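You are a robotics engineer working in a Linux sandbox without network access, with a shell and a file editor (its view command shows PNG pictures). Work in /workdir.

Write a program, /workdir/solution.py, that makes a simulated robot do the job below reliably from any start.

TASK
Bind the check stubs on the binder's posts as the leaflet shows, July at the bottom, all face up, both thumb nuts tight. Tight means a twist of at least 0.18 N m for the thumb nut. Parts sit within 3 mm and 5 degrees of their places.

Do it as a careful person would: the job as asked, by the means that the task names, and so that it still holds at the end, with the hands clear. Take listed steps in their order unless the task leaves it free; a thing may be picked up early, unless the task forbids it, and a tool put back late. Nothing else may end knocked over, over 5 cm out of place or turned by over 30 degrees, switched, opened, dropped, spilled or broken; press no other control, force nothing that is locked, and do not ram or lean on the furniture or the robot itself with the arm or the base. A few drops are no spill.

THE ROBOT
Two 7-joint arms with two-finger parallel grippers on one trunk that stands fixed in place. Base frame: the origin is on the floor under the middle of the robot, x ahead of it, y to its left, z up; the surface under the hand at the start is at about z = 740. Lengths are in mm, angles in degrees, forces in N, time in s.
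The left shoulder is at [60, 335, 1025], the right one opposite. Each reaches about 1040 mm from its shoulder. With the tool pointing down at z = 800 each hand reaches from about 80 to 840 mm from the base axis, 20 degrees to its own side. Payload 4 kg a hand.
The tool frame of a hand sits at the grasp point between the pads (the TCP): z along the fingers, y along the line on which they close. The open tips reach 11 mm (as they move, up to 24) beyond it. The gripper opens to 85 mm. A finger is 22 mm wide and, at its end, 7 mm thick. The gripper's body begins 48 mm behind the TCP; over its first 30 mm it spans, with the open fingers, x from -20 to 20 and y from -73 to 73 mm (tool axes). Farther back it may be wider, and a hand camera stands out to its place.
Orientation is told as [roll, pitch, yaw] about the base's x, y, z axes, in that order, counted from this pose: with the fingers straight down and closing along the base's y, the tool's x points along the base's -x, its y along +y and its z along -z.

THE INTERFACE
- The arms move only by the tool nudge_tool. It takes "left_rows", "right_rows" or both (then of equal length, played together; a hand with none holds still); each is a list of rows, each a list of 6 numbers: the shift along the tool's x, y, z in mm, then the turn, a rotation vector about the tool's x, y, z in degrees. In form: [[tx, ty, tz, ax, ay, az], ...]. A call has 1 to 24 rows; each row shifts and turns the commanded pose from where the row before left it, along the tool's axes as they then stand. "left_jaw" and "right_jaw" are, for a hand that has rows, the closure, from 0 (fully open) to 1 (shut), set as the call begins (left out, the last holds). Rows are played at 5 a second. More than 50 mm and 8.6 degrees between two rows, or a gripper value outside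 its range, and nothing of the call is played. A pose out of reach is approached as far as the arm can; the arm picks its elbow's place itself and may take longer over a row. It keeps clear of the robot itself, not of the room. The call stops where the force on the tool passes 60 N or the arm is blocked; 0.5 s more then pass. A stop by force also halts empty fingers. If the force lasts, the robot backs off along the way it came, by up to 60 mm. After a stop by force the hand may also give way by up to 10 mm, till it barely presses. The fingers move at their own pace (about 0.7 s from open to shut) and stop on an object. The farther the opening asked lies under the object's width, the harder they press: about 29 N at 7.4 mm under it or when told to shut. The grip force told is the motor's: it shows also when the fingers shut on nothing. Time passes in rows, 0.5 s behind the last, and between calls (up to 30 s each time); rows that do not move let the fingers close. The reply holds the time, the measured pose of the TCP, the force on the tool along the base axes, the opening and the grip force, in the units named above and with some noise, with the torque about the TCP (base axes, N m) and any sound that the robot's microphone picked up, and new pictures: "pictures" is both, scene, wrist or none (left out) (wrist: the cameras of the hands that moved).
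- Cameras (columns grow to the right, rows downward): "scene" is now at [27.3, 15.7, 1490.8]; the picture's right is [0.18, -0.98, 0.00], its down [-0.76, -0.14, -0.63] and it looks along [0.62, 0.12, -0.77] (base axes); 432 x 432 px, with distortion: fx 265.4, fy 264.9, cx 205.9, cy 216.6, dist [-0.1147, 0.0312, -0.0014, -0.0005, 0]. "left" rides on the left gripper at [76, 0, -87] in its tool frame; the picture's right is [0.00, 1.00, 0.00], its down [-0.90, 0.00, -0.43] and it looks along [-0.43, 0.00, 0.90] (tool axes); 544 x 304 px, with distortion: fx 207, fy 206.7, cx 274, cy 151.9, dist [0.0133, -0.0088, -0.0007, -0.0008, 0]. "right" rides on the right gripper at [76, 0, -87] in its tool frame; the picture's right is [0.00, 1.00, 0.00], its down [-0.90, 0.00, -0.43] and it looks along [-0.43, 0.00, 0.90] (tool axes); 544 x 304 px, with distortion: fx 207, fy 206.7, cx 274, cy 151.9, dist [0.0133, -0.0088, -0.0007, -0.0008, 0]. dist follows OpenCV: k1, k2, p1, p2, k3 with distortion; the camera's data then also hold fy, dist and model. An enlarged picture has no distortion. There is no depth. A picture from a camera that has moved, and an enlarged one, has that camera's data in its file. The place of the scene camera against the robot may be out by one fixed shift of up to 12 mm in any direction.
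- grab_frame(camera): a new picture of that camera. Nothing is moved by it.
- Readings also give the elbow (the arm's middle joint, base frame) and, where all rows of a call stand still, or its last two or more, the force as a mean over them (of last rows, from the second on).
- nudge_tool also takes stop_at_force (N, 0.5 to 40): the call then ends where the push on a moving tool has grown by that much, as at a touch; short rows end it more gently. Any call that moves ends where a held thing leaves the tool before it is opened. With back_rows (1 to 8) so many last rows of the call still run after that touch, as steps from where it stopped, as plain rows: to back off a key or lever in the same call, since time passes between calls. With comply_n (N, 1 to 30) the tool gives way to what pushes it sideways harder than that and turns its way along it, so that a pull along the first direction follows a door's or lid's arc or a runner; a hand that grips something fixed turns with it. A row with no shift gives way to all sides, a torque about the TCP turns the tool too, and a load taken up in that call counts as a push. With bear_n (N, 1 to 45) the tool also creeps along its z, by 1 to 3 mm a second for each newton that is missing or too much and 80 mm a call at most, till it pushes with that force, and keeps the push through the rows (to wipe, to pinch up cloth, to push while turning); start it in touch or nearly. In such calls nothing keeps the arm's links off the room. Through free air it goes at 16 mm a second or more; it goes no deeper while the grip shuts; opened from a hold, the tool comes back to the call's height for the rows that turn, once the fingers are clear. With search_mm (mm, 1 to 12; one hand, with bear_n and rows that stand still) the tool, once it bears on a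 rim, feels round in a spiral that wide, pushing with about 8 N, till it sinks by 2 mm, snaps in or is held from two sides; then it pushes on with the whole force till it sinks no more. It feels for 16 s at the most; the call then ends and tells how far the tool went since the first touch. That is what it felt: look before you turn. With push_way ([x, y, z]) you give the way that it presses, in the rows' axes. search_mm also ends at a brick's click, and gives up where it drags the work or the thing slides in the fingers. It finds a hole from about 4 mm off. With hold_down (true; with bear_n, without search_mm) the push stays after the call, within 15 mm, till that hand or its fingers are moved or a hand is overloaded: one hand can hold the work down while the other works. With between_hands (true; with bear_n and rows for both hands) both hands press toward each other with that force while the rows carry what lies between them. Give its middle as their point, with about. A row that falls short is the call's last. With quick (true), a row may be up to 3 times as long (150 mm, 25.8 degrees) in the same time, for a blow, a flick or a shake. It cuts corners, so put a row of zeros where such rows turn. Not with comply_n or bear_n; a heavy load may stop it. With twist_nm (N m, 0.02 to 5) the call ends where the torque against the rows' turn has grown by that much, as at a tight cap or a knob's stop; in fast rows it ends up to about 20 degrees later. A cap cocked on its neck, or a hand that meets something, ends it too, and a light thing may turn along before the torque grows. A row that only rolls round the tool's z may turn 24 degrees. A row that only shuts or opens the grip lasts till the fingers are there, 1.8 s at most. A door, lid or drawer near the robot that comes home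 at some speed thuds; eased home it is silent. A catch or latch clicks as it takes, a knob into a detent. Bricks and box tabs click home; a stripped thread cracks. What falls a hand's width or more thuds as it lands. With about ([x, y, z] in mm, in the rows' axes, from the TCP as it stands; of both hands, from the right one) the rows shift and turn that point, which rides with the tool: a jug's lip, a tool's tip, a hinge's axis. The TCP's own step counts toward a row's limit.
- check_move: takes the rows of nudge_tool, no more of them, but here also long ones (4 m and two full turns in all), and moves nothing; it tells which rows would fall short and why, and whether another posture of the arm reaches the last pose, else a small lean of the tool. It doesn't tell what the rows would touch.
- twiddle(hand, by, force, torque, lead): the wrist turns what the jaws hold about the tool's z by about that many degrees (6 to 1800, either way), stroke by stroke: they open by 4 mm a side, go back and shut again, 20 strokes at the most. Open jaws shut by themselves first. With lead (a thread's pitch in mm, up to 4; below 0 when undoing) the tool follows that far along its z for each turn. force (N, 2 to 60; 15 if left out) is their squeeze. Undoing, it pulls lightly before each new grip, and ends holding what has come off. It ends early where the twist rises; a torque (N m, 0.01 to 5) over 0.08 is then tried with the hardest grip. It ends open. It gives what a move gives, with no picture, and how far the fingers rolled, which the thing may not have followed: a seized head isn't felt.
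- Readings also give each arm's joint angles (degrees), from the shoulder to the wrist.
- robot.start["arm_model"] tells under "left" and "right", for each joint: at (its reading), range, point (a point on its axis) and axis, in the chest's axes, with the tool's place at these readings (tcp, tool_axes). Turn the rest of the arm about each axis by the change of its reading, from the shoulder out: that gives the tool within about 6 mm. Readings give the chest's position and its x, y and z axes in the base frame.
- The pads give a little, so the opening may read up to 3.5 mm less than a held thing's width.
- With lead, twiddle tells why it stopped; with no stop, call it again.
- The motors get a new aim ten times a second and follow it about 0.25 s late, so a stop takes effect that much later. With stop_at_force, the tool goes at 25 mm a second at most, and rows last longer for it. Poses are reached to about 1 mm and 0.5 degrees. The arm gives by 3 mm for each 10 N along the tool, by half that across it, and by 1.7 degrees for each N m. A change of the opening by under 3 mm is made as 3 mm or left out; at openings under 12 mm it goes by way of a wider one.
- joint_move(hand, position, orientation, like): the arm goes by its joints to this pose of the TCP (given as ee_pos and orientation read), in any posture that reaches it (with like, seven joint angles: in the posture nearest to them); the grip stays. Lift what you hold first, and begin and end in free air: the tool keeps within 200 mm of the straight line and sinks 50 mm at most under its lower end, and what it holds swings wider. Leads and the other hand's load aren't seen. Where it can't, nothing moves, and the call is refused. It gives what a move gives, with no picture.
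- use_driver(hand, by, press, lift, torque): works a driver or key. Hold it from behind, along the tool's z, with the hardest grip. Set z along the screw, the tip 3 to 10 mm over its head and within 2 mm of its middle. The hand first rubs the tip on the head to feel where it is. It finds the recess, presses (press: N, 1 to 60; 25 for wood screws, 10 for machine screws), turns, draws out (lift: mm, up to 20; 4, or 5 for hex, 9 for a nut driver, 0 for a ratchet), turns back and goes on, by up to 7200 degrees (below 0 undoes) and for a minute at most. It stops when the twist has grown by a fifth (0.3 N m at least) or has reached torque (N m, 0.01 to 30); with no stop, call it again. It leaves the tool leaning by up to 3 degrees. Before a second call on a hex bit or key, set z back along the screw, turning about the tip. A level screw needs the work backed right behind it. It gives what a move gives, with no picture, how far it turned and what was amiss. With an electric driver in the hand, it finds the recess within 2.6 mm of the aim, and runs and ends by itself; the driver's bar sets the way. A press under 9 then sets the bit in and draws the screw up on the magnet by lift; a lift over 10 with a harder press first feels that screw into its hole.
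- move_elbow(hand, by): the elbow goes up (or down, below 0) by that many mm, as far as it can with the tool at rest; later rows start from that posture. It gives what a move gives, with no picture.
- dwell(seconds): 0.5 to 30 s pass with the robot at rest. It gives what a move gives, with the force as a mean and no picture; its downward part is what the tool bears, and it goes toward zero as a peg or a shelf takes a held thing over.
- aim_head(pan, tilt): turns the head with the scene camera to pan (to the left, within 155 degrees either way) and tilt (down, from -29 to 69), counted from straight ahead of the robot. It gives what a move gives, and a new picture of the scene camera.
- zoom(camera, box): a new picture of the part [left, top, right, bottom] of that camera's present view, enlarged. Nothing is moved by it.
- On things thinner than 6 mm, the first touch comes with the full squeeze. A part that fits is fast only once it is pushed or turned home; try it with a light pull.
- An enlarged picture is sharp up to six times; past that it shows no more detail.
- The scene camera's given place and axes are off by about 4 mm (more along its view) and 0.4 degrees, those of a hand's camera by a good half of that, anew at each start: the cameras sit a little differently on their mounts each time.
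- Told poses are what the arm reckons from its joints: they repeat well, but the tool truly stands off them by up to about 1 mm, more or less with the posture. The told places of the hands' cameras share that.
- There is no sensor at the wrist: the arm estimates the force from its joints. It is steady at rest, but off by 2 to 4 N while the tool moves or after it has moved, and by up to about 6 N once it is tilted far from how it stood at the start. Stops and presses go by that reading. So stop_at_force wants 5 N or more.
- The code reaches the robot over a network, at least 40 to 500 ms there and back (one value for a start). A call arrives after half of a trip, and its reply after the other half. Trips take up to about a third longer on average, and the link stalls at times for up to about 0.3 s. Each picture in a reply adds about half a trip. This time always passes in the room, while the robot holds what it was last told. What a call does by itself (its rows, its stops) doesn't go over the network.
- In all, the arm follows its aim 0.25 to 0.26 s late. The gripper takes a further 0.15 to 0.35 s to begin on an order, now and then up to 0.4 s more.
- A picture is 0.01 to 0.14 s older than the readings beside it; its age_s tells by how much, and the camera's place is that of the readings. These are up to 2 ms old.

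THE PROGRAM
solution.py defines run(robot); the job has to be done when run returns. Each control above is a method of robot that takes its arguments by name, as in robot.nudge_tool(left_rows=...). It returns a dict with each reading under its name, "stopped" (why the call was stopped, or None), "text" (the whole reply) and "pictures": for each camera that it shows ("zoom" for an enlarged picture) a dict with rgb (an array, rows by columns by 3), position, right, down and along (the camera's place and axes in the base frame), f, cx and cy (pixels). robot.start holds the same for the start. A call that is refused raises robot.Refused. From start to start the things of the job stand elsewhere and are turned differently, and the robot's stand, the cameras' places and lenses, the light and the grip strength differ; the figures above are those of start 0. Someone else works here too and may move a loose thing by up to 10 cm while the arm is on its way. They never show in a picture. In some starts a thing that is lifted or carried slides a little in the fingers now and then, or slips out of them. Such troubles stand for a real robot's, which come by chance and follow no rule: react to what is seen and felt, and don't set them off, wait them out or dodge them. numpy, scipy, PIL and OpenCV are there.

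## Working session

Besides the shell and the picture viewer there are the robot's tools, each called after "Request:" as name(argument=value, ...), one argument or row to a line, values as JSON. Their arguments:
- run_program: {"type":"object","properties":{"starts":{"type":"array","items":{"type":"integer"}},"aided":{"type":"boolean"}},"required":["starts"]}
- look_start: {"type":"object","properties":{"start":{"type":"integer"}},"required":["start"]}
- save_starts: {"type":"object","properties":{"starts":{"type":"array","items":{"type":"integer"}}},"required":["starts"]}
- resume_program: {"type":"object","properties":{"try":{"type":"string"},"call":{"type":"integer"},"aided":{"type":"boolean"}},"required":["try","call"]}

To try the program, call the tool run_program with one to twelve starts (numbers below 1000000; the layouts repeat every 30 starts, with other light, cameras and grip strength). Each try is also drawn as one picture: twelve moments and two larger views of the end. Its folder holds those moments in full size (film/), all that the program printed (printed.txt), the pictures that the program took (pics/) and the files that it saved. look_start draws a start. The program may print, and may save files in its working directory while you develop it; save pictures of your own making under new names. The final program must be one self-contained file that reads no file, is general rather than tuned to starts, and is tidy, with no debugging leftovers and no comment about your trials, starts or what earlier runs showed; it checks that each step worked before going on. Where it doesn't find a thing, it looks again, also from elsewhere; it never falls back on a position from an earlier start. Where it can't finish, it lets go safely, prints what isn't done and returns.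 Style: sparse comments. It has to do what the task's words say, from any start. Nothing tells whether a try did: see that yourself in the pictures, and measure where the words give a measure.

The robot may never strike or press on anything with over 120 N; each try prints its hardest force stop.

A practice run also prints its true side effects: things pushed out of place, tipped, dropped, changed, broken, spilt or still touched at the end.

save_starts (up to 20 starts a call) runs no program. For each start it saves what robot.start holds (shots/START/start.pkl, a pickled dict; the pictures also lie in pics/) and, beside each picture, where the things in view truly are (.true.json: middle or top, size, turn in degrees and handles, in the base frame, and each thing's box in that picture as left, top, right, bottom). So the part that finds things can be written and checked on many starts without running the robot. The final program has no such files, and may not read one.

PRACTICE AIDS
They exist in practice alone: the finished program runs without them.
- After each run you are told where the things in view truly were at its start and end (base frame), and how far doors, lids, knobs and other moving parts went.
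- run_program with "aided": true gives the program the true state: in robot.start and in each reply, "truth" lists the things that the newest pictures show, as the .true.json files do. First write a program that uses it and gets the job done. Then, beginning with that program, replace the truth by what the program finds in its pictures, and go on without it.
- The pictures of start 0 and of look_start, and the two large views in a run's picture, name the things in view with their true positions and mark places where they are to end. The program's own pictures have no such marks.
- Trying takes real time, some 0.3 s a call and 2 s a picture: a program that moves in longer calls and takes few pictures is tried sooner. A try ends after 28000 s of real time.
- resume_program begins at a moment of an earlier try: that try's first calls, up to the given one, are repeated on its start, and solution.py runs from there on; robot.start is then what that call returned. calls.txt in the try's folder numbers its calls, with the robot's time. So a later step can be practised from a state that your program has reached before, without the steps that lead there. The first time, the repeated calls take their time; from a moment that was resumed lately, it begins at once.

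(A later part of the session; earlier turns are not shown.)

```bash
cd /workdir && cat src/10_geom.py src/20_view.py
```

```text
"""Binds check stubs, dividers, cover, washers and thumb nuts on a two-post binder."""
from contextlib import suppress
from itertools import product
from operator import itemgetter

import cv2
import numpy as np
from scipy import ndimage
from scipy.optimize import least_squares, linear_sum_assignment
from scipy.spatial.transform import Rotation

TABLE = 740.0
POST_TOP = TABLE + 100.0
BASE_TOP = TABLE + 7.5
BAR_TOP = TABLE + 12.0
NUT_START = POST_TOP - 7.0
POST_X = 40.0
POSTS = (-POST_X, POST_X)
HOLE_Y = 16.0
ON_EDGE = 58.0
MAROON = (140, 81, 92)
DOWN = np.diag([-1.0, 1.0, -1.0, 1.0])


# ---------------------------------------------------------------- poses (4 x 4, mm and degrees)

def shift(x=0.0, y=0.0, z=0.0):
    pose = np.eye(4)
    pose[:3, 3] = x, y, z
    return pose


def turn(x=0.0, y=0.0, z=0.0):
    pose = np.eye(4)
    pose[:3, :3] = Rotation.from_rotvec([x, y, z], degrees=True).as_matrix()
    return pose


def twist(step):
    return shift(*step[:3]) @ turn(*step[3:])


def untwist(pose):
    return np.r_[pose[:3, 3], Rotation.from_matrix(pose[:3, :3]).as_rotvec(degrees=True)]


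def level(x, y, z, yaw=0.0):
    return shift(x, y, z) @ turn(z=yaw)


def apply(pose, points):
    return np.asarray(points, float) @ pose[:3, :3].T + pose[:3, 3]


def yaw_of(pose):
    return np.degrees(np.arctan2(-pose[0, 1], pose[1, 1]))


def tilt_of(pose):
    return np.degrees(np.arccos(min(1.0, abs(pose[2, 2]))))


def lean_and_yaw(tool):
    """A tool's lean from straight down, as a rotation vector, and its yaw without that lean."""
    x, y, z = tool[:3, 2]
    lean = np.array([y, -x, 0]) / max(np.hypot(x, y), 1e-9) * np.degrees(np.arctan2(np.hypot(x, y), -z))
    return lean, yaw_of(turn(*-lean) @ tool)


def unit(vectors):
    return vectors / np.maximum(np.linalg.norm(vectors, axis=-1, keepdims=True), 1e-9)


def apart(a, b):
    return np.linalg.norm(a[:2, 3] - b[:2, 3])


def wrap(angle):
    return (angle + 180.0) % 360.0 - 180.0


inv = np.linalg.inv
first, second = itemgetter(0), itemgetter(1)


# ---------------------------------------------------------------- pictures

def camera_pose(picture):
    pose = shift(*picture["position"])
    axes = np.column_stack([picture["right"], picture["down"], picture["along"]])
    pose[:3, :3] = Rotation.from_matrix(axes).as_matrix()
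    return pose


class View:
    """A picture with its camera; fix corrects the camera's told pose."""

    def __init__(self, picture, fix=np.eye(4)):
        self.picture = picture
        self.told = camera_pose(picture)
        self.pose = self.told @ fix
        self.eye = self.pose[:3, 3]
        self.rgb = np.asarray(picture["rgb"], np.float32)
        self.size = np.array(self.rgb.shape[1::-1])
        self.focal = np.array([picture["f"], picture.get("fy", picture["f"])])
        self.centre = np.array([picture["cx"], picture["cy"]])
        self.dist = np.array(picture.get("dist", np.zeros(5)), float)

    def project(self, points, pose=None):
        local = apply(inv(self.pose if pose is None else pose), points)
        flat = np.clip(local[..., :2] / np.maximum(local[..., 2:], 1.0), -2.0, 2.0)
        x, y = flat[..., 0], flat[..., 1]
        k1, k2, p1, p2, _ = self.dist
        r2 = x * x + y * y
        gain = 1 + k1 * r2 + k2 * r2 * r2
        bent = np.stack([x * gain + 2 * p1 * x * y + p2 * (r2 + 2 * x * x),
                         y * gain + 2 * p2 * x * y + p1 * (r2 + 2 * y * y)], -1)
        return bent * self.focal + self.centre

    def intrinsics(self):
        (fx, fy), (cx, cy) = self.focal, self.centre
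        return np.array([[fx, 0, cx], [0, fy, cy], [0, 0, 1]])

    def matrix(self):
        return self.intrinsics() @ self.told[:3, :3].T

    def inside(self, pixels):
        return np.all((pixels >= 1) & (pixels <= self.size - 2), -1)

    def sample(self, pixels):
        maps = pixels.astype(np.float32)
        return cv2.remap(self.rgb, maps[..., 0], maps[..., 1], cv2.INTER_CUBIC,
                         borderMode=cv2.BORDER_REPLICATE)

    def patch(self, frame, half, res):
        """The plane z = 0 of frame seen from straight above, and where it lies in the picture."""
        nx, ny = np.ceil(np.broadcast_to(half, 2) / res).astype(int)
        x, y = np.meshgrid(np.arange(-nx, nx + 1) * res, np.arange(-ny, ny + 1) * res)
        pixels = self.project(apply(frame, np.stack([x, y, 0 * x], -1)))
        return self.sample(pixels), self.inside(pixels)

    def cast(self, frame, points):
        """Where points given in frame appear on its plane z = 0."""
        eye = apply(inv(frame), self.eye)
        return (eye + (points - eye) * eye[2] / (eye[2] - points[..., 2:]))[..., :2]

    def grain(self, point):
        """Millimetres per pixel at a point."""
        return np.linalg.norm(point - self.eye) / self.focal[0]


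# An outline is an array of short segments: (n, 2 ends, xyz).

def line(a, b, step=1.0):
    count = max(2, int(np.linalg.norm(np.subtract(a, b)) / step))
    points = np.linspace(a, b, count + 1)
    return np.stack([points[:-1], points[1:]], 1)


def circle(radius, centre=(0, 0, 0), count=48, start=0.0, end=360.0):
    angle = np.radians(np.linspace(start, end, count + 1))
    points = radius * np.stack([np.cos(angle), np.sin(angle), 0 * angle], -1) + centre
    return np.stack([points[:-1], points[1:]], 1)


def polygon(corners, step=2.0):
    corners = [(x, y, 0.0) for x, y in corners]
    return np.concatenate([line(a, b, step) for a, b in zip(corners, corners[1:] + corners[:1])])


def rectangle(half_x, half_y, step=2.0):
    return polygon([(-half_x, -half_y), (half_x, -half_y), (half_x, half_y), (-half_x, half_y)], step)


def tone(rgb):
    return np.log(np.maximum(rgb, 0) + 30.0)


def edge_field(image, seen, blur=1.0, floor=0.03):
    """Edge directions as doubled angles, with a strength that saturates."""
    smooth = cv2.GaussianBlur(tone(image), (0, 0), blur)
    gx, gy = np.gradient(smooth, axis=1), np.gradient(smooth, axis=0)
    xx, yy, xy = (gx * gx).sum(2), (gy * gy).sum(2), (gx * gy).sum(2)
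    strength = np.sqrt(xx + yy) + 1e-6
    gain = seen / (strength * (strength + floor))
    return np.dstack([(xx - yy) * gain, 2 * xy * gain]).astype(np.float32)


def stencil(segments, res, half):
    middle, along = segments.mean(1) / res + half, segments[:, 1] - segments[:, 0]
    angle = 2 * np.arctan2(along[:, 0], -along[:, 1])
    value = np.stack([np.cos(angle), np.sin(angle)], -1) / len(segments)
    kernel = np.zeros((2 * half + 2, 2 * half + 2, 2), np.float32)
    base, part = np.floor(middle).astype(int), middle % 1
    for dx, dy in ((0, 0), (0, 1), (1, 0), (1, 1)):
        weight = np.abs(1 - dx - part[:, 0]) * np.abs(1 - dy - part[:, 1])
        np.add.at(kernel, (base[:, 1] + dy, base[:, 0] + dx), value * weight[:, None])
    return kernel[:-1, :-1]


def match_map(view, frame, outline, reach, res, turns):
    """How well the outline fits at each turn and shift within the plane of frame."""
    shapes = [view.cast(frame, apply(turn(z=angle), outline)) for angle in turns]
    half = int(max(np.abs(shape).max() for shape in shapes) / res) + 2
    steps = np.ceil(np.broadcast_to(reach, 2) / res)
    image, seen = view.patch(frame, (steps + half - 0.5) * res, res)
    field = edge_field(image, seen)
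    return np.stack([cv2.matchTemplate(field, stencil(shape, res, half), cv2.TM_CCORR)
                     for shape in shapes])


def peak_shift(index, shape, res):
    return shift(*((np.array(index[::-1]) - (np.array(shape[::-1]) - 1) / 2) * res))


def search(view, pose, outline, reach, res, turns=(0.0,)):
    """The best match of an outline that is slid and turned level from the pose, with its score."""
    frame = level(*pose[:3, 3], yaw_of(pose))
    tilt = inv(frame) @ pose
    scores = match_map(view, frame, apply(tilt, outline), reach, res, turns)
    k, *index = np.unravel_index(scores.argmax(), scores.shape)
    return frame @ peak_shift(index, scores.shape[1:], res) @ turn(z=turns[k]) @ tilt, scores.max()


def candidates(view, frame, outline, reach, res, turns, spacing, count):
    """The best separate matches of a flat outline, as (pose, score)."""
    scores = match_map(view, frame, outline, reach, res, turns)
    best, angle = scores.max(0), scores.argmax(0)
    tops = np.argwhere(best == ndimage.maximum_filter(best, 2 * int(spacing / res) + 1))
    tops = tops[np.argsort(-best[tuple(tops.T)])[:count]]
    return [(frame @ peak_shift(top, best.shape, res) @ turn(z=turns[angle[tuple(top)]]), best[tuple(top)])
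            for top in tops]


def colour_at(view, pose, points):
    pixels = view.project(apply(pose, points))
    return np.median(view.sample(pixels[None])[0], 0)


def colour_gap(a, b):
    """How unlike two colours are, whatever the exposure."""
    a, b = np.clip(a, 0, 255), np.clip(b, 0, 255)
    ratio = np.log((a + 10.0) / (b + 10.0)) - 0.3 * np.log((270.0 - a) / (270.0 - b))
    return np.sqrt(3) * ratio.std(-1) + 0.15 * np.abs(ratio.mean(-1))


def edge_hits(view, pose, outline, span):
    """For each segment: its middle, its normal in the picture and the best edge near it."""
    middle = outline.mean(1)
    world = apply(pose, middle)
    ends = view.project(apply(pose, outline))
    along = ends[:, 1] - ends[:, 0]
    normal = along[:, ::-1] * [1, -1] / np.linalg.norm(along, axis=1, keepdims=True)
    grain = np.linalg.norm(world - view.eye, axis=1) / view.focal[0]
    pixel = view.project(world)
    reach = max(span / grain.mean(), 1.5)
    steps = np.arange(-int(2 * reach) - 4, int(2 * reach) + 5) * 0.5
    profile = sum(tone(view.sample((pixel + k * along)[:, None] + steps[:, None] * normal[:, None]))
                  for k in (-0.4, -0.2, 0.0, 0.2, 0.4)) / 5
    slope = np.linalg.norm(ndimage.gaussian_filter1d(profile, 1.6, axis=1, order=1), axis=2) * 2
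    crest = np.zeros_like(slope, bool)
    crest[:, 2:-2] = (slope[:, 2:-2] >= slope[:, 1:-3]) & (slope[:, 2:-2] > slope[:, 3:-1])
    merit = crest * slope / (slope + 0.04) * np.exp(-0.5 * (steps / reach) ** 2)
    best = np.clip(merit.argmax(1), 1, len(steps) - 2)
    a, b, c = (slope[np.arange(len(best)), best + k] for k in (-1, 0, 1))
    offset = steps[best] + 0.25 * np.clip((a - c) / np.minimum(a - 2 * b + c, -1e-9), -1, 1)
    weight = view.inside(pixel) * (merit.max(1) > 0) * b * b / (b * b + 0.02 ** 2)
    return middle, normal, pixel + offset[:, None] * normal, weight, grain


def edge_errors(view, pose, hits, camera=None):
    middle, normal, target, _, grain = hits
    return ((view.project(apply(pose, middle), camera) - target) * normal).sum(1) * grain


SLIDE = (5, 5, 0, 0, 0, 0)
FLAT = (5, 5, 0, 0, 0, 5)


def fit(sights, pose, slack, spans):
    """Fits a pose to the edges in (view, outline) pairs; slack is its leeway per axis.

    Returns the pose and the share of the outlines that lies on edges."""
    slack = np.array(slack, float)
    free = np.flatnonzero(slack)
    step = np.zeros(6)
    for span in spans:
        hits = [edge_hits(view, pose @ twist(step), outline, span) for view, outline in sights]
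        weight = np.concatenate([hit[3] for hit in hits])
        scale = np.maximum(span / 3, 0.5 * np.concatenate([hit[4] for hit in hits]))

        def errors(trial):
            return np.concatenate([edge_errors(view, pose @ twist(trial), hit)
                                   for (view, _), hit in zip(sights, hits)]) / scale

        slopes = np.column_stack([errors(step + 0.01 * np.eye(6)[k]) for k in free])
        error = errors(step)
        slopes = (slopes - error[:, None]) / 0.01
        change = np.zeros(len(free))
        for _ in range(6):
            trust = weight / (1 + (error + slopes @ change) ** 2) ** 2
            normal = slopes.T @ (trust[:, None] * slopes) + np.diag(slack[free] ** -2)
            change = -np.linalg.solve(normal, slopes.T @ (trust * error) + step[free] / slack[free] ** 2)
        step[free] += change
    return pose @ twist(step), float(np.mean(weight * (np.abs(errors(step)) < 2)))


def crossing(sights):
    """The point nearest to the lines of sight in (view, pose) pairs."""
    rays = [pose[:3, 3] - view.eye for view, pose in sights]
    across = [np.eye(3) - np.outer(ray, ray) / (ray @ ray) for ray in rays]
    return np.linalg.solve(sum(across), sum(a @ view.eye for a, (view, _) in zip(across, sights)))


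def enlarge(robot, camera, pixels, size):
    """A picture of a camera, enlarged to the given pixels."""
    low, high = pixels.min(0), pixels.max(0)
    half = size / 2 * np.clip(((high - low) / size).max(), 1 / 6, 1.0)
    middle = np.clip((low + high) / 2, half, size - half)
    box = np.round(np.r_[middle - half, middle + half]).astype(int)
    return robot.zoom(camera=camera, box=box.tolist())["pictures"]["zoom"]


def exposure(whole, piece):
    """The gain that gives an enlarged picture the colours of the whole one."""
    pixels = np.mgrid[8:piece.size[0]:16, 8:piece.size[1]:16].T
    rays = np.dstack([pixels, np.ones(pixels.shape[:2])]) @ inv(piece.matrix()).T
    there = whole.sample(whole.project(piece.eye + 1000 * rays, whole.told))
    return np.median((there + 5) / (piece.sample(pixels) + 5), (0, 1))


def panorama(robot, camera, whole, points, focal):
    """One picture of a region at the given focal length, joined from enlarged ones."""
    power = focal / whole.focal[0]
    tile = whole.size / power
    pixels = np.clip(whole.project(points), 0, whole.size)
    low = np.minimum(pixels.min(0), whole.size - tile)
    high = np.maximum(pixels.max(0), low + tile)
    size = ((high - low) * power).astype(int)
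    cx, cy = (whole.centre - low) * power
    joined = dict(whole.picture, rgb=np.zeros((size[1], size[0], 3), np.uint8), dist=np.zeros(5),
                  f=focal, fy=focal, cx=cx, cy=cy)
    counts = np.ceil((high - low) / (0.93 * tile) - 0.08).astype(int)
    for y in np.linspace(low[1], high[1] - tile[1], counts[1]):
        for x in np.linspace(low[0], high[0] - tile[0], counts[0]):
            piece = View(enlarge(robot, camera, np.array([[x, y], [x, y] + tile]), whole.size))
            warp = View(joined).matrix() @ inv(piece.matrix())
            cover = cv2.warpPerspective(np.ones(piece.size[::-1], np.float32), warp, size) > 0.999
            rgb = cv2.warpPerspective(piece.rgb, warp, size)[cover]
            joined["rgb"][cover] = np.clip(rgb * exposure(whole, piece), 0, 255)
    return joined
```

```bash
cd /workdir && cat src/30_things.py src/35_survey.py
```

```text
# ---------------------------------------------------------------- the things

def grid(half_x, half_y, step):
    x, y = np.meshgrid(np.arange(-half_x, half_x + 0.1, step), np.arange(-half_y, half_y + 0.1, step))
    return np.column_stack([x.ravel(), y.ravel(), 0 * x.ravel()])


def corners(pose, half, margin=0.0):
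    x, y = np.add(half, margin)
    return apply(pose, [(-x, -y, 0), (x, -y, 0), (x, y, 0), (-x, y, 0)])


class Sheet:
    """A flat part. Its frame is the middle of its face, with the holes toward +y."""

    def __init__(self, name, colour, thick, half=(62.5, 27.0), tab=0):
        self.name, self.colour, self.thick, self.half = name, colour, thick, half
        self.width = 2 * half[1]
        self.holes = np.concatenate([circle(3.75, (x, HOLE_Y, 0), 32) for x in (-POST_X, POST_X)])
        border = rectangle(*half)
        x, y, _ = border.mean(1).T
        self.border = border[(x < half[0] - 0.1) | (y * tab <= 0)]
        self.outline = np.concatenate([self.border, self.holes])
        self.flanks = np.concatenate([border[np.abs(y) > half[1] - 0.1], self.holes])
        self.box = np.concatenate([corners(shift(z=z), half, (12 * abs(tab), 0)) for z in (0, -thick)])
        self.face = grid(56, 22, 4)
        self.depth = min(8.0, thick + 4.0)
        self.squeeze = self.width - (8 if thick > 5 else 4)
        self.res = 1.0
        self.gape = self.width + 11
        self.slack = (5, 5, 8, 5, 5, 5)
        self.fair = self.good = 1.35
        self.tint = self.home = None

    def edges(self, view, pose):
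        return self.outline

    def ways_to_lie(self, view, guess):
        """Poses that it may have near the guess: the level ones, then the tilted ones."""
        flat = resting(self, guess)
        yield flat + [guess]
        yield [pose for pose in find_slanted(view, self) if apart(pose, guess) < 70][:4]
        yield [shift(z=np.abs(np.sin(np.radians([pitch, roll]))) @ self.half) @ pose @ turn(roll, pitch)
               for pose in flat[::2] for roll in (0, -12, 12, -25, 25, -40, 40, -57, 57)
               for pitch in (0, -8, 8, -17, 17, -28, 28, -40, 40) if np.hypot(roll, pitch) < 60]


class Base:
    """The binder's back, with the silver strip that bears the posts."""
    name, colour, half = "binder", MAROON, (68.5, 33.0)
    border = rectangle(*half)
    outline = np.concatenate([border, line((-67, 6, 0), (67, 6, 0), 2)])
    face = grid(60, 12, 4) - (0, 15, 0)


class Ring:
    """A washer or a nut, of tiers (radius, top, bottom). Its frame is the middle of its upper face."""

    def __init__(self, name, colour, *tiers):
        radius, self.thick = tiers[0][0], -tiers[-1][2]
        self.name, self.colour, self.tiers, self.half = name, colour, tiers, (radius, radius)
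        self.width = 2 * radius
        self.holes = circle(3.3, count=32)
        self.border = circle(radius, count=48)
        self.outline = self.flanks = np.concatenate([self.border, self.holes])
        self.face = circle(0.65 * radius)[:, 0]
        self.depth = min(self.thick + 1.0, 12.5)
        self.squeeze = 0.0
        self.res = 0.35
        self.gape = self.width + 11
        self.slack = (5, 5, 8, 6, 6, 0)
        self.fair, self.good = (1.4, 1.6) if len(tiers) == 1 else (1.1, 1.5)
        self.tint = colour

    def edges(self, view, pose):
        """The edges that the camera sees."""
        toward = unit(apply(inv(pose), view.eye))
        side = unit(np.cross(toward, (0, 0, 1)))
        pieces = [self.holes, self.holes - (0, 0, self.thick)] if abs(toward[2]) > 0.3 else []
        for radius, top, bottom in self.tiers:
            pieces += [circle(radius, (0, 0, z)) for z in (top, bottom)]
            pieces += [line(k * side + (0, 0, top), k * side + (0, 0, bottom), 1.5) for k in (-radius, radius)]
        edges = np.concatenate(pieces)
        x, y, z = (edges.mean(1) + np.arange(0.5, 28, 0.5)[:, None, None] * toward).T
        hidden = np.any([(np.hypot(x, y) < radius - 0.15)
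                         & (z < top - 0.1) & (z > bottom + 0.1) for radius, top, bottom in self.tiers], (0, 2))
        return edges[~hidden & (np.abs(unit(edges[:, 1] - edges[:, 0]) @ toward) < 0.9)]

    def ways_to_lie(self, view, guess):
        """Poses that it may have near the guess: the level ones, then the tilted ones."""
        flat, middle = resting(self, guess), shift(z=-self.thick / 2)
        sided = len(self.tiers) > 1
        yield flat + [other_side(self, pose) for pose in flat if sided] + [guess]
        yield [flat[1] @ middle @ turn(z=bearing) @ turn(x=tilt) @ inv(middle) for tilt in (20, 35, 50, 70, 90) + (110, 130, 145, 160) * sided
               for bearing in range(0, 360, 10 if tilt == 90 else 20)]


def resting(part, guess):
    """Level poses at the heights that a part near the guess may have."""
    low = guess[2, 3] < TABLE + 45
    floors = TABLE + np.array([0, 6, 12, 23]) if low else guess[2, 3] - part.thick + np.array([-10, 0, 10, -20])
    return [level(*guess[:2, 3], floor + part.thick, yaw_of(guess)) for floor in floors]


def other_side(part, pose):
    return pose @ shift(z=-part.thick) @ turn(y=180)


def upper_side(part, pose):
    """The pose of the side that is turned up."""
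    on_edge = isinstance(part, Ring) and tilt_of(pose) > ON_EDGE
    return other_side(part, pose) if pose[2, 2] < 0 and not on_edge else pose


def make_sheets():
    return [Sheet("July stubs", (230, 160, 200), 11),
            Sheet("August stubs", (235, 224, 120), 11),
            Sheet("September stubs", (131, 207, 158), 11),
            Sheet("third quarter divider", (80, 88, 104), 2, tab=-1),
            Sheet("October stubs", (240, 176, 107), 11),
            Sheet("November stubs", (114, 183, 240), 11),
            Sheet("December stubs", (185, 151, 235), 11),
            Sheet("fourth quarter divider", (241, 245, 248), 2, tab=1),
            Sheet("cover", MAROON, 4, (63.5, 28.0))]


def make_rings():
    return ([Ring("washer", (150, 150, 160), (10.5, 0, -6)) for _ in range(2)],
            [Ring("thumb nut", (130, 90, 20), (13, 0, -9), (8, -9, -14)) for _ in range(2)])


def post_outline(view, tip):
    """The flat tip of a post, its chamfer and the flanks of its thread, in the tip's frame."""
    eye = apply(inv(tip), view.eye)
    slant = np.hypot(eye[0], eye[1]) / eye[2]
    arc = np.degrees(np.arcsin(min(1.0, 0.5 / max(slant, 0.01))))
    count = int(arc / 8) + 1
    pieces = [circle(2.0, count=40), circle(3.0, (0, 0, -2), count, 90, 90 + arc),
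              circle(3.0, (0, 0, -2), count, 270 - arc, 270)]
    pieces += [line((0, side, -2), (0, side, -12), 0.3 / np.clip(slant, 0.05, 0.8)) for side in (-3, 3)]
    return apply(turn(z=np.degrees(np.arctan2(eye[1], eye[0]))), np.concatenate(pieces))


def find_tip(view, tip, reach):
    res = max(0.12, 0.8 * view.grain(tip[:3, 3]))
    tip, _ = search(view, tip, post_outline(view, tip), reach, res)
    return fit([(view, post_outline(view, tip))], tip, SLIDE, (0.4, 0.25, 0.2))


# ---------------------------------------------------------------- finding things on the table

AREA = level(590, 0, TABLE)
AREA_HALF = (380, 620)
GLARE = 235
LEAFLET = np.array([(-210, 0, 0), (210, 0, 0), (210, 134, 265), (-210, 134, 265)], float)
REGION = [(x, y, TABLE) for x in (190, 1000) for y in (-640, 0, 640)] + [(1000, 0, 1000)]


def find_leaflet(view):
    """The middle of the leaning board's foot, with +y toward its back."""
    outline = np.concatenate([line(a, b, 25) for a, b in zip(LEAFLET, np.roll(LEAFLET, -1, 0))])
    small = cv2.resize(view.rgb, None, fx=0.25, fy=0.25, interpolation=cv2.INTER_AREA)
    field = edge_field(small, 1.0, floor=0.1)
    places = grid(230, 330, 7) + (750, 0, TABLE)
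    best = (-1.0, None)
    for yaw in range(-120, -59, 2):
        ends = view.project(apply(turn(z=yaw), outline) + places[:, None, None])
        along = ends[:, :, 1] - ends[:, :, 0]
        angle = 2 * np.arctan2(along[..., 0], -along[..., 1])
        at = (ends.mean(2) / 4 - 0.375).astype(np.float32)
        value = cv2.remap(field, at[..., 0], at[..., 1], cv2.INTER_LINEAR)
        score = (value[..., 0] * np.cos(angle) + value[..., 1] * np.sin(angle)).mean(1)
        best = max(best, (score.max(), level(*places[score.argmax()], yaw)), key=first)
    return best[1]


def behind_leaflet(view, leaflet, points):
    """Which points of the room the board hides."""
    board, pixels = view.project(apply(leaflet, LEAFLET)), view.project(points)
    sides = np.array([(pixels - a) @ [a[1] - b[1], b[0] - a[0]] for a, b in zip(board, np.roll(board, -1, 0))])
    return (sides > 0).all(0) | (sides < 0).all(0)


def leaflet_gap(leaflet, points):
    """At least how far points are from the leaflet's stand."""
    x, y, z = apply(inv(leaflet), points).T
    return np.max([np.abs(x) - 215, z - 272, 0.41 * z - 0.91 * y, 0.97 * (y - 200) + 0.25 * z], 0)


class Stack:
    """What is on the binder: the top layer, the height of its face and the uppermost ring on each post."""

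    def __init__(self, top=Base, height=BASE_TOP, rings=()):
        self.top, self.height, self.rings = top, height, dict(rings)

    def level_of(self, part):
        """The height of a part's face once it is put on."""
        return part.thick + (NUT_START if part.name == "thumb nut" else self.height)

    def plus(self, part, post):
        if post is None:
            return Stack(part, self.level_of(part))
        return Stack(self.top, self.height, {**self.rings, post: part})

    def gap(self, points):
        """At least how far points in the binder's frame are from the stack and the posts."""
        x, y, z = points.T
        posts = np.maximum(np.hypot(np.abs(x) - POST_X, y) - (13 if self.rings else 3), z - 7)
        pile = np.max([np.abs(x) - 70, np.abs(y + HOLE_Y) - 33, z + POST_TOP - self.height], 0)
        return np.minimum(posts, pile)

    def top_edges(self):
        """The top layer's edges, less those that rings may hide."""
        edges = self.top.outline
        for post in self.rings:
            edges = edges[np.linalg.norm(edges[:, 0] - (post, HOLE_Y, 0), axis=1) > 20]
        return edges

    def outline(self):
        """The top layer with the posts or rings over it, in the frame of its face."""
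        pieces = [self.top_edges()]
        for x in POSTS:
            if x in self.rings:
                pieces.append(self.rings[x].border + (x, HOLE_Y, min(self.level_of(self.rings[x]), POST_TOP + 2) - self.height))
            else:
                pieces += [line((x + dx, HOLE_Y + dy, 5), (x + dx, HOLE_Y + dy, POST_TOP - self.height), 8)
                           for dx, dy in ((2.5, 0), (-2.5, 0), (0, 2.5), (0, -2.5))]
        return np.concatenate(pieces)

    def to_face(self):
        """From the binder's frame, midway between the posts' tips, to the top layer's."""
        return shift(0, -HOLE_Y, self.height - POST_TOP)


def find_binder(view, leaflet, stack):
    """The binder's frame, or None."""
    top, best = stack.top, (None, 0.3)
    for pose, _ in candidates(view, shift(z=stack.height - TABLE) @ AREA, top.border, AREA_HALF, 2.5,
                              np.arange(0, 180, 4), 30, 30):
        for guess in (pose, pose @ turn(z=180)):
            gap = colour_gap(colour_at(view, guess, top.face), top.colour)
            if gap < 0.45 and not behind_leaflet(view, leaflet, guess[:3, 3]):
                guess, score = search(view, guess, stack.outline(), 10, 1.25, np.arange(-6, 7, 1.5))
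                best = max(best, (guess @ inv(stack.to_face()), score - 0.5 * gap), key=second)
    note(None, "binder", *best, view=view)  # DBG
    return best[0]


def find_sheets(view, sheets, is_free):
    """For each sheet, the rectangle that suits its colour, if there is one."""
    found = []
    for pose, score in candidates(view, shift(z=18) @ AREA, sheets[0].border, AREA_HALF, 2.5,
                                  np.arange(0, 180, 4), 20, 60):
        if score > 0.25 and is_free(pose):
            pose = max(pose, pose @ turn(z=180), key=lambda way: search(view, way, sheets[0].holes, 4, 1.0)[1])
            found.append((pose, score, colour_at(view, pose, sheets[0].face)))
    cost = np.ones((len(sheets), len(found) + len(sheets)))
    for i, sheet in enumerate(sheets):
        for j, (pose, score, colour) in enumerate(found):
            cost[i, j] = 2.0 * colour_gap(colour, sheet.colour) + 1.5 * max(0.0, 0.7 - score)
    return [found[j][0] if j < len(found) else None for j in linear_sum_assignment(cost)[1]]


def find_patches(view, leaflet, part):
    """Patches of a part's colour and size, the likeliest first."""
    sheet = isinstance(part, Sheet)
    res, size = (2.5, 6000) if sheet else (1.25, 3.3 * part.half[0] ** 2)
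    points = apply(shift(z=18) @ AREA, grid(*AREA_HALF, res)).reshape(int(2 * AREA_HALF[1] / res) + 1, -1, 3)
    pixels = view.project(points)
    gap = colour_gap(view.sample(pixels), part.tint) / (2.5 if is_brass(part.tint) and not sheet else 1.0)
    gap += ~view.inside(pixels) | behind_leaflet(view, leaflet, points)
    found = []
    for limit in (0.1, 0.15, 0.21):
        labels, _ = ndimage.label(ndimage.binary_opening(ndimage.binary_closing(gap < limit), iterations=2))
        shares = np.bincount(labels.ravel()) * res ** 2 / size
        for label in np.flatnonzero((shares > 0.2) & (shares < 1.9)):
            middle, (length, width), yaw = cv2.minAreaRect(points[labels == label][:, :2].astype(np.float32))
            if max(length, width) < 2 * part.half[0] + 35:
                pose = level(*middle, TABLE + 18, yaw + 90 * (length < width))
                found.append((limit + 0.3 * abs(shares[label] - 1), pose))
    return distinct(pose for _, pose in sorted(found, key=first))


def plain_patches(view, colour):
    """The four corners of each large patch of a colour that no edge crosses."""
    smooth = cv2.GaussianBlur(tone(view.rgb), (0, 0), 0.8)
    slope, gap = np.linalg.norm(np.gradient(smooth, axis=(0, 1)), axis=(0, 3)), colour_gap(view.rgb, colour)
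    for limit, steep in ((0.2, 0.1), (0.35, 0.06), (0.5, 0.04), (0.5, 0.1)):
        labels, _ = ndimage.label((gap < limit) & (slope < steep))
        sizes = np.bincount(labels.ravel())
        for label in 1 + np.argsort(-sizes[1:])[:12]:
            if sizes[label] > 400:
                outer = cv2.convexHull(np.float32(np.argwhere(ndimage.binary_dilation(labels == label))[:, ::-1]))
                if len(outer) > 4:
                    yield cv2.approxPolyN(outer, 4).reshape(-1, 2)[::-1]


def find_slanted(view, sheet):
    """Poses of a sheet in any attitude, from the corners of its face, the likeliest first."""
    found = []
    for quad in plain_patches(view, sheet.colour):
        for k in range(2):
            _, spins, places, errors = cv2.solvePnPGeneric(corners(np.eye(4), sheet.half), np.roll(quad, k, 0),
                                                           view.intrinsics(), view.dist, flags=cv2.SOLVEPNP_IPPE)
            for spin, place, error in zip(spins, places, errors):
                pose = view.pose @ twist(np.r_[place.ravel(), np.degrees(spin.ravel())])
                if abs(pose[2, 3] - TABLE - 50) < 110 and error[0] * view.grain(pose[:3, 3]) < 12:
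                    pose, quality = fit([(view, sheet.border)], pose, (15, 15, 30, 15, 15, 10), (8, 5, 3, 2, 1))
                    low = apply(pose, sheet.box)[:, 2].min() - TABLE
                    if quality > 0.7 and -30 < low < 110:
                        found.append((quality - min(0.2, abs(low) / 200), pose))
    return [upper_side(sheet, pose) for _, pose in sorted(found, key=first, reverse=True)]


def distinct(poses):
    kept = []
    for pose in poses:
        if all(apart(pose, other) > 20 for other in kept):
            kept.append(pose)
    return kept


def is_brass(colour):
    red, green, blue = np.moveaxis(colour, -1, 0)
    return (blue < 0.5 * red) & (0.5 * red < green) & (green < red)


def find_rings(view, ring, plane, reach):
    """Circles that may be such a ring lying on the plane, as (pose, score), the likeliest first."""
    found = []
    for pose, score in candidates(view, plane @ shift(z=ring.thick), ring.outline, reach, 1.0, (0,), 8, 80):
        colour = colour_at(view, pose, ring.face)
        if score > 0.45 and (is_brass(colour) == is_brass(ring.colour) or colour[0] > GLARE):
            found.append((pose, score))
    return found


# ---------------------------------------------------------------- measuring a part from close by

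def flatten(pose, limit):
    if tilt_of(pose) >= limit:
        return pose
    return level(*pose[:3, 3], yaw_of(pose)) @ (DOWN if pose[2, 2] < 0 else np.eye(4))


def best_match(view, poses, outline, reach, res, turns=(0.0,)):
    return max((search(view, pose, outline, reach, res, turns) for pose in poses), key=second)


def footprint(view, part, pose, half, res):
    """The picture around a part from above, what is seen of it, and each point's distance from the part."""
    plane = level(*apply(pose, (0, 0, -part.thick / 2)))
    image, seen = view.patch(plane, half * res, res)
    rims = view.cast(plane, apply(inv(plane) @ pose, part.edges(view, pose)[:, 0]))
    if isinstance(part, Sheet):
        rims = view.cast(plane, apply(inv(plane) @ pose, part.box))
    outside = cv2.fillConvexPoly(np.ones(seen.shape, np.uint8), cv2.convexHull(np.int32(rims / res + half + 0.5)), 0)
    return image, seen, ndimage.distance_transform_edt(outside) * res


def looks_like(view, ring, pose):
    """Whether the thing at pose has the ring's metal and, if on edge, its two ends."""
    image, _, distance = footprint(view, ring, pose, 50, 0.5)
    inside, around = (is_brass(image[part]).mean() for part in (distance == 0, (distance > 2) & (distance < 8)))
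    note(None, "looks", inside, around)  # DBG
    if is_brass(ring.colour):
        return tilt_of(pose) < ON_EDGE or inside > 0.3 + 2 * around
    edges = ring.edges(view, pose)
    walls = edges[np.abs(edges[:, 1, 2] - edges[:, 0, 2]) > 0.1]
    if tilt_of(pose) < ON_EDGE or len(walls) < 2:
        return inside < 0.3
    ends = [search(view, pose, end, 0.8, ring.res)[1] for end in np.array_split(walls, 2)]
    note(None, "ends", ends)  # DBG
    return inside < 0.3 and min(ends) > 0.4 and sum(ends) > 1.2


def refine(views, part, guess):
    """Fits a part to one or two views; returns the merit and the pose."""
    sheet = isinstance(part, Sheet)
    poses, turns = ((guess, guess @ turn(z=180)), (-1.5, 0, 1.5)) if sheet else ((guess,), (0,))
    sights = [(view, best_match(view, poses, part.edges(view, guess), 4 if view is views[-1] else 12, part.res, turns)[0])
              for view in views]
    start = pose = sights[-1][1]
    if len(views) > 1 and not sheet:
        start = pose = shift(*crossing(sights) - pose[:3, 3]) @ pose
    for spans in ((4, 3, 2) if sheet else (2, 1), (1, 0.6)):
        pose, quality = fit([(view, part.edges(view, pose)) for view in views], pose, part.slack, spans)
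    if abs(pose[2, 3] - start[2, 3]) > 15 or not (sheet or looks_like(views[-1], part, pose)):
        return 0.0, pose
    return quality + np.mean([search(view, pose, part.edges(view, pose), 1, part.res)[1] for view in views]), pose


def locate(views, part, guess, reach):
    """The pose of a part near the guess, or None."""
    view, turns = views[-1], np.r_[-12:13:3, 168:193:3] if isinstance(part, Sheet) else (0,)
    merit, pose = 0.0, None
    for poses in part.ways_to_lie(view, guess):
        rough = [search(view, way, part.edges(view, way), reach, 1.6 * part.res, turns) for way in poses]
        fits = [refine(views, part, way) for way, _ in sorted(rough, key=second)[-6:]]
        merit, pose = max(fits + [(merit, pose)], key=first)
        note(None, "locate", merit, pose, pose[2, 2])  # DBG
        if merit > part.good:
            break
    return pose if merit > part.fair else None


def is_printed(view, pose):
    """Whether a sheet shows its printed face."""
    image = tone(view.patch(pose @ shift(0, -6), (36, 9), 0.3)[0]).mean(2)
    detail = cv2.GaussianBlur(image, (0, 0), 1.2) - cv2.GaussianBlur(image, (0, 0), 5)
    note(None, "print", np.percentile(np.abs(detail), 90))  # DBG
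    return np.percentile(np.abs(detail), 90) > 0.06


def find_clutter(view, part, pose, others):
    """A function that tells how close points around a part are to other things, from 0 to 1.

    It goes by the edges in the picture and by the corners of the things known to lie about."""
    half, res = 320, 0.5
    middle = apply(pose, (0, 0, -part.thick / 2))
    image, seen, distance = footprint(view, part, pose, half, res)
    smooth = cv2.GaussianBlur(tone(image + 120), (0, 0), 1.5)
    labels, _ = ndimage.label(seen & (np.linalg.norm(np.gradient(smooth, axis=(0, 1)), axis=(0, 3)) > 0.037))
    taken = np.uint8((labels > 0) & (np.bincount(labels.ravel())[labels] > 25))
    for other in others:
        cv2.fillConvexPoly(taken, np.int32((other - middle)[:, :2] / res + half), 1)
    taken[distance < 3], taken[0, 0] = 0, 1
    nearness = np.clip(1 - ndimage.distance_transform_edt(taken == 0) * res / 3, 0, 1)
    find_clutter.map = nearness, image  # DBG

    def at(points):
        return ndimage.map_coordinates(nearness, np.moveaxis(points - middle, -1, 0)[1::-1] / res + half, order=1)

    return at


def hindrance(nearness):
    """The cost of fingertips among clutter; one corner that lands on something stops them."""
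    return 2 * nearness.mean() + 2 * np.sort(nearness)[-len(nearness) // 16:].mean()
```

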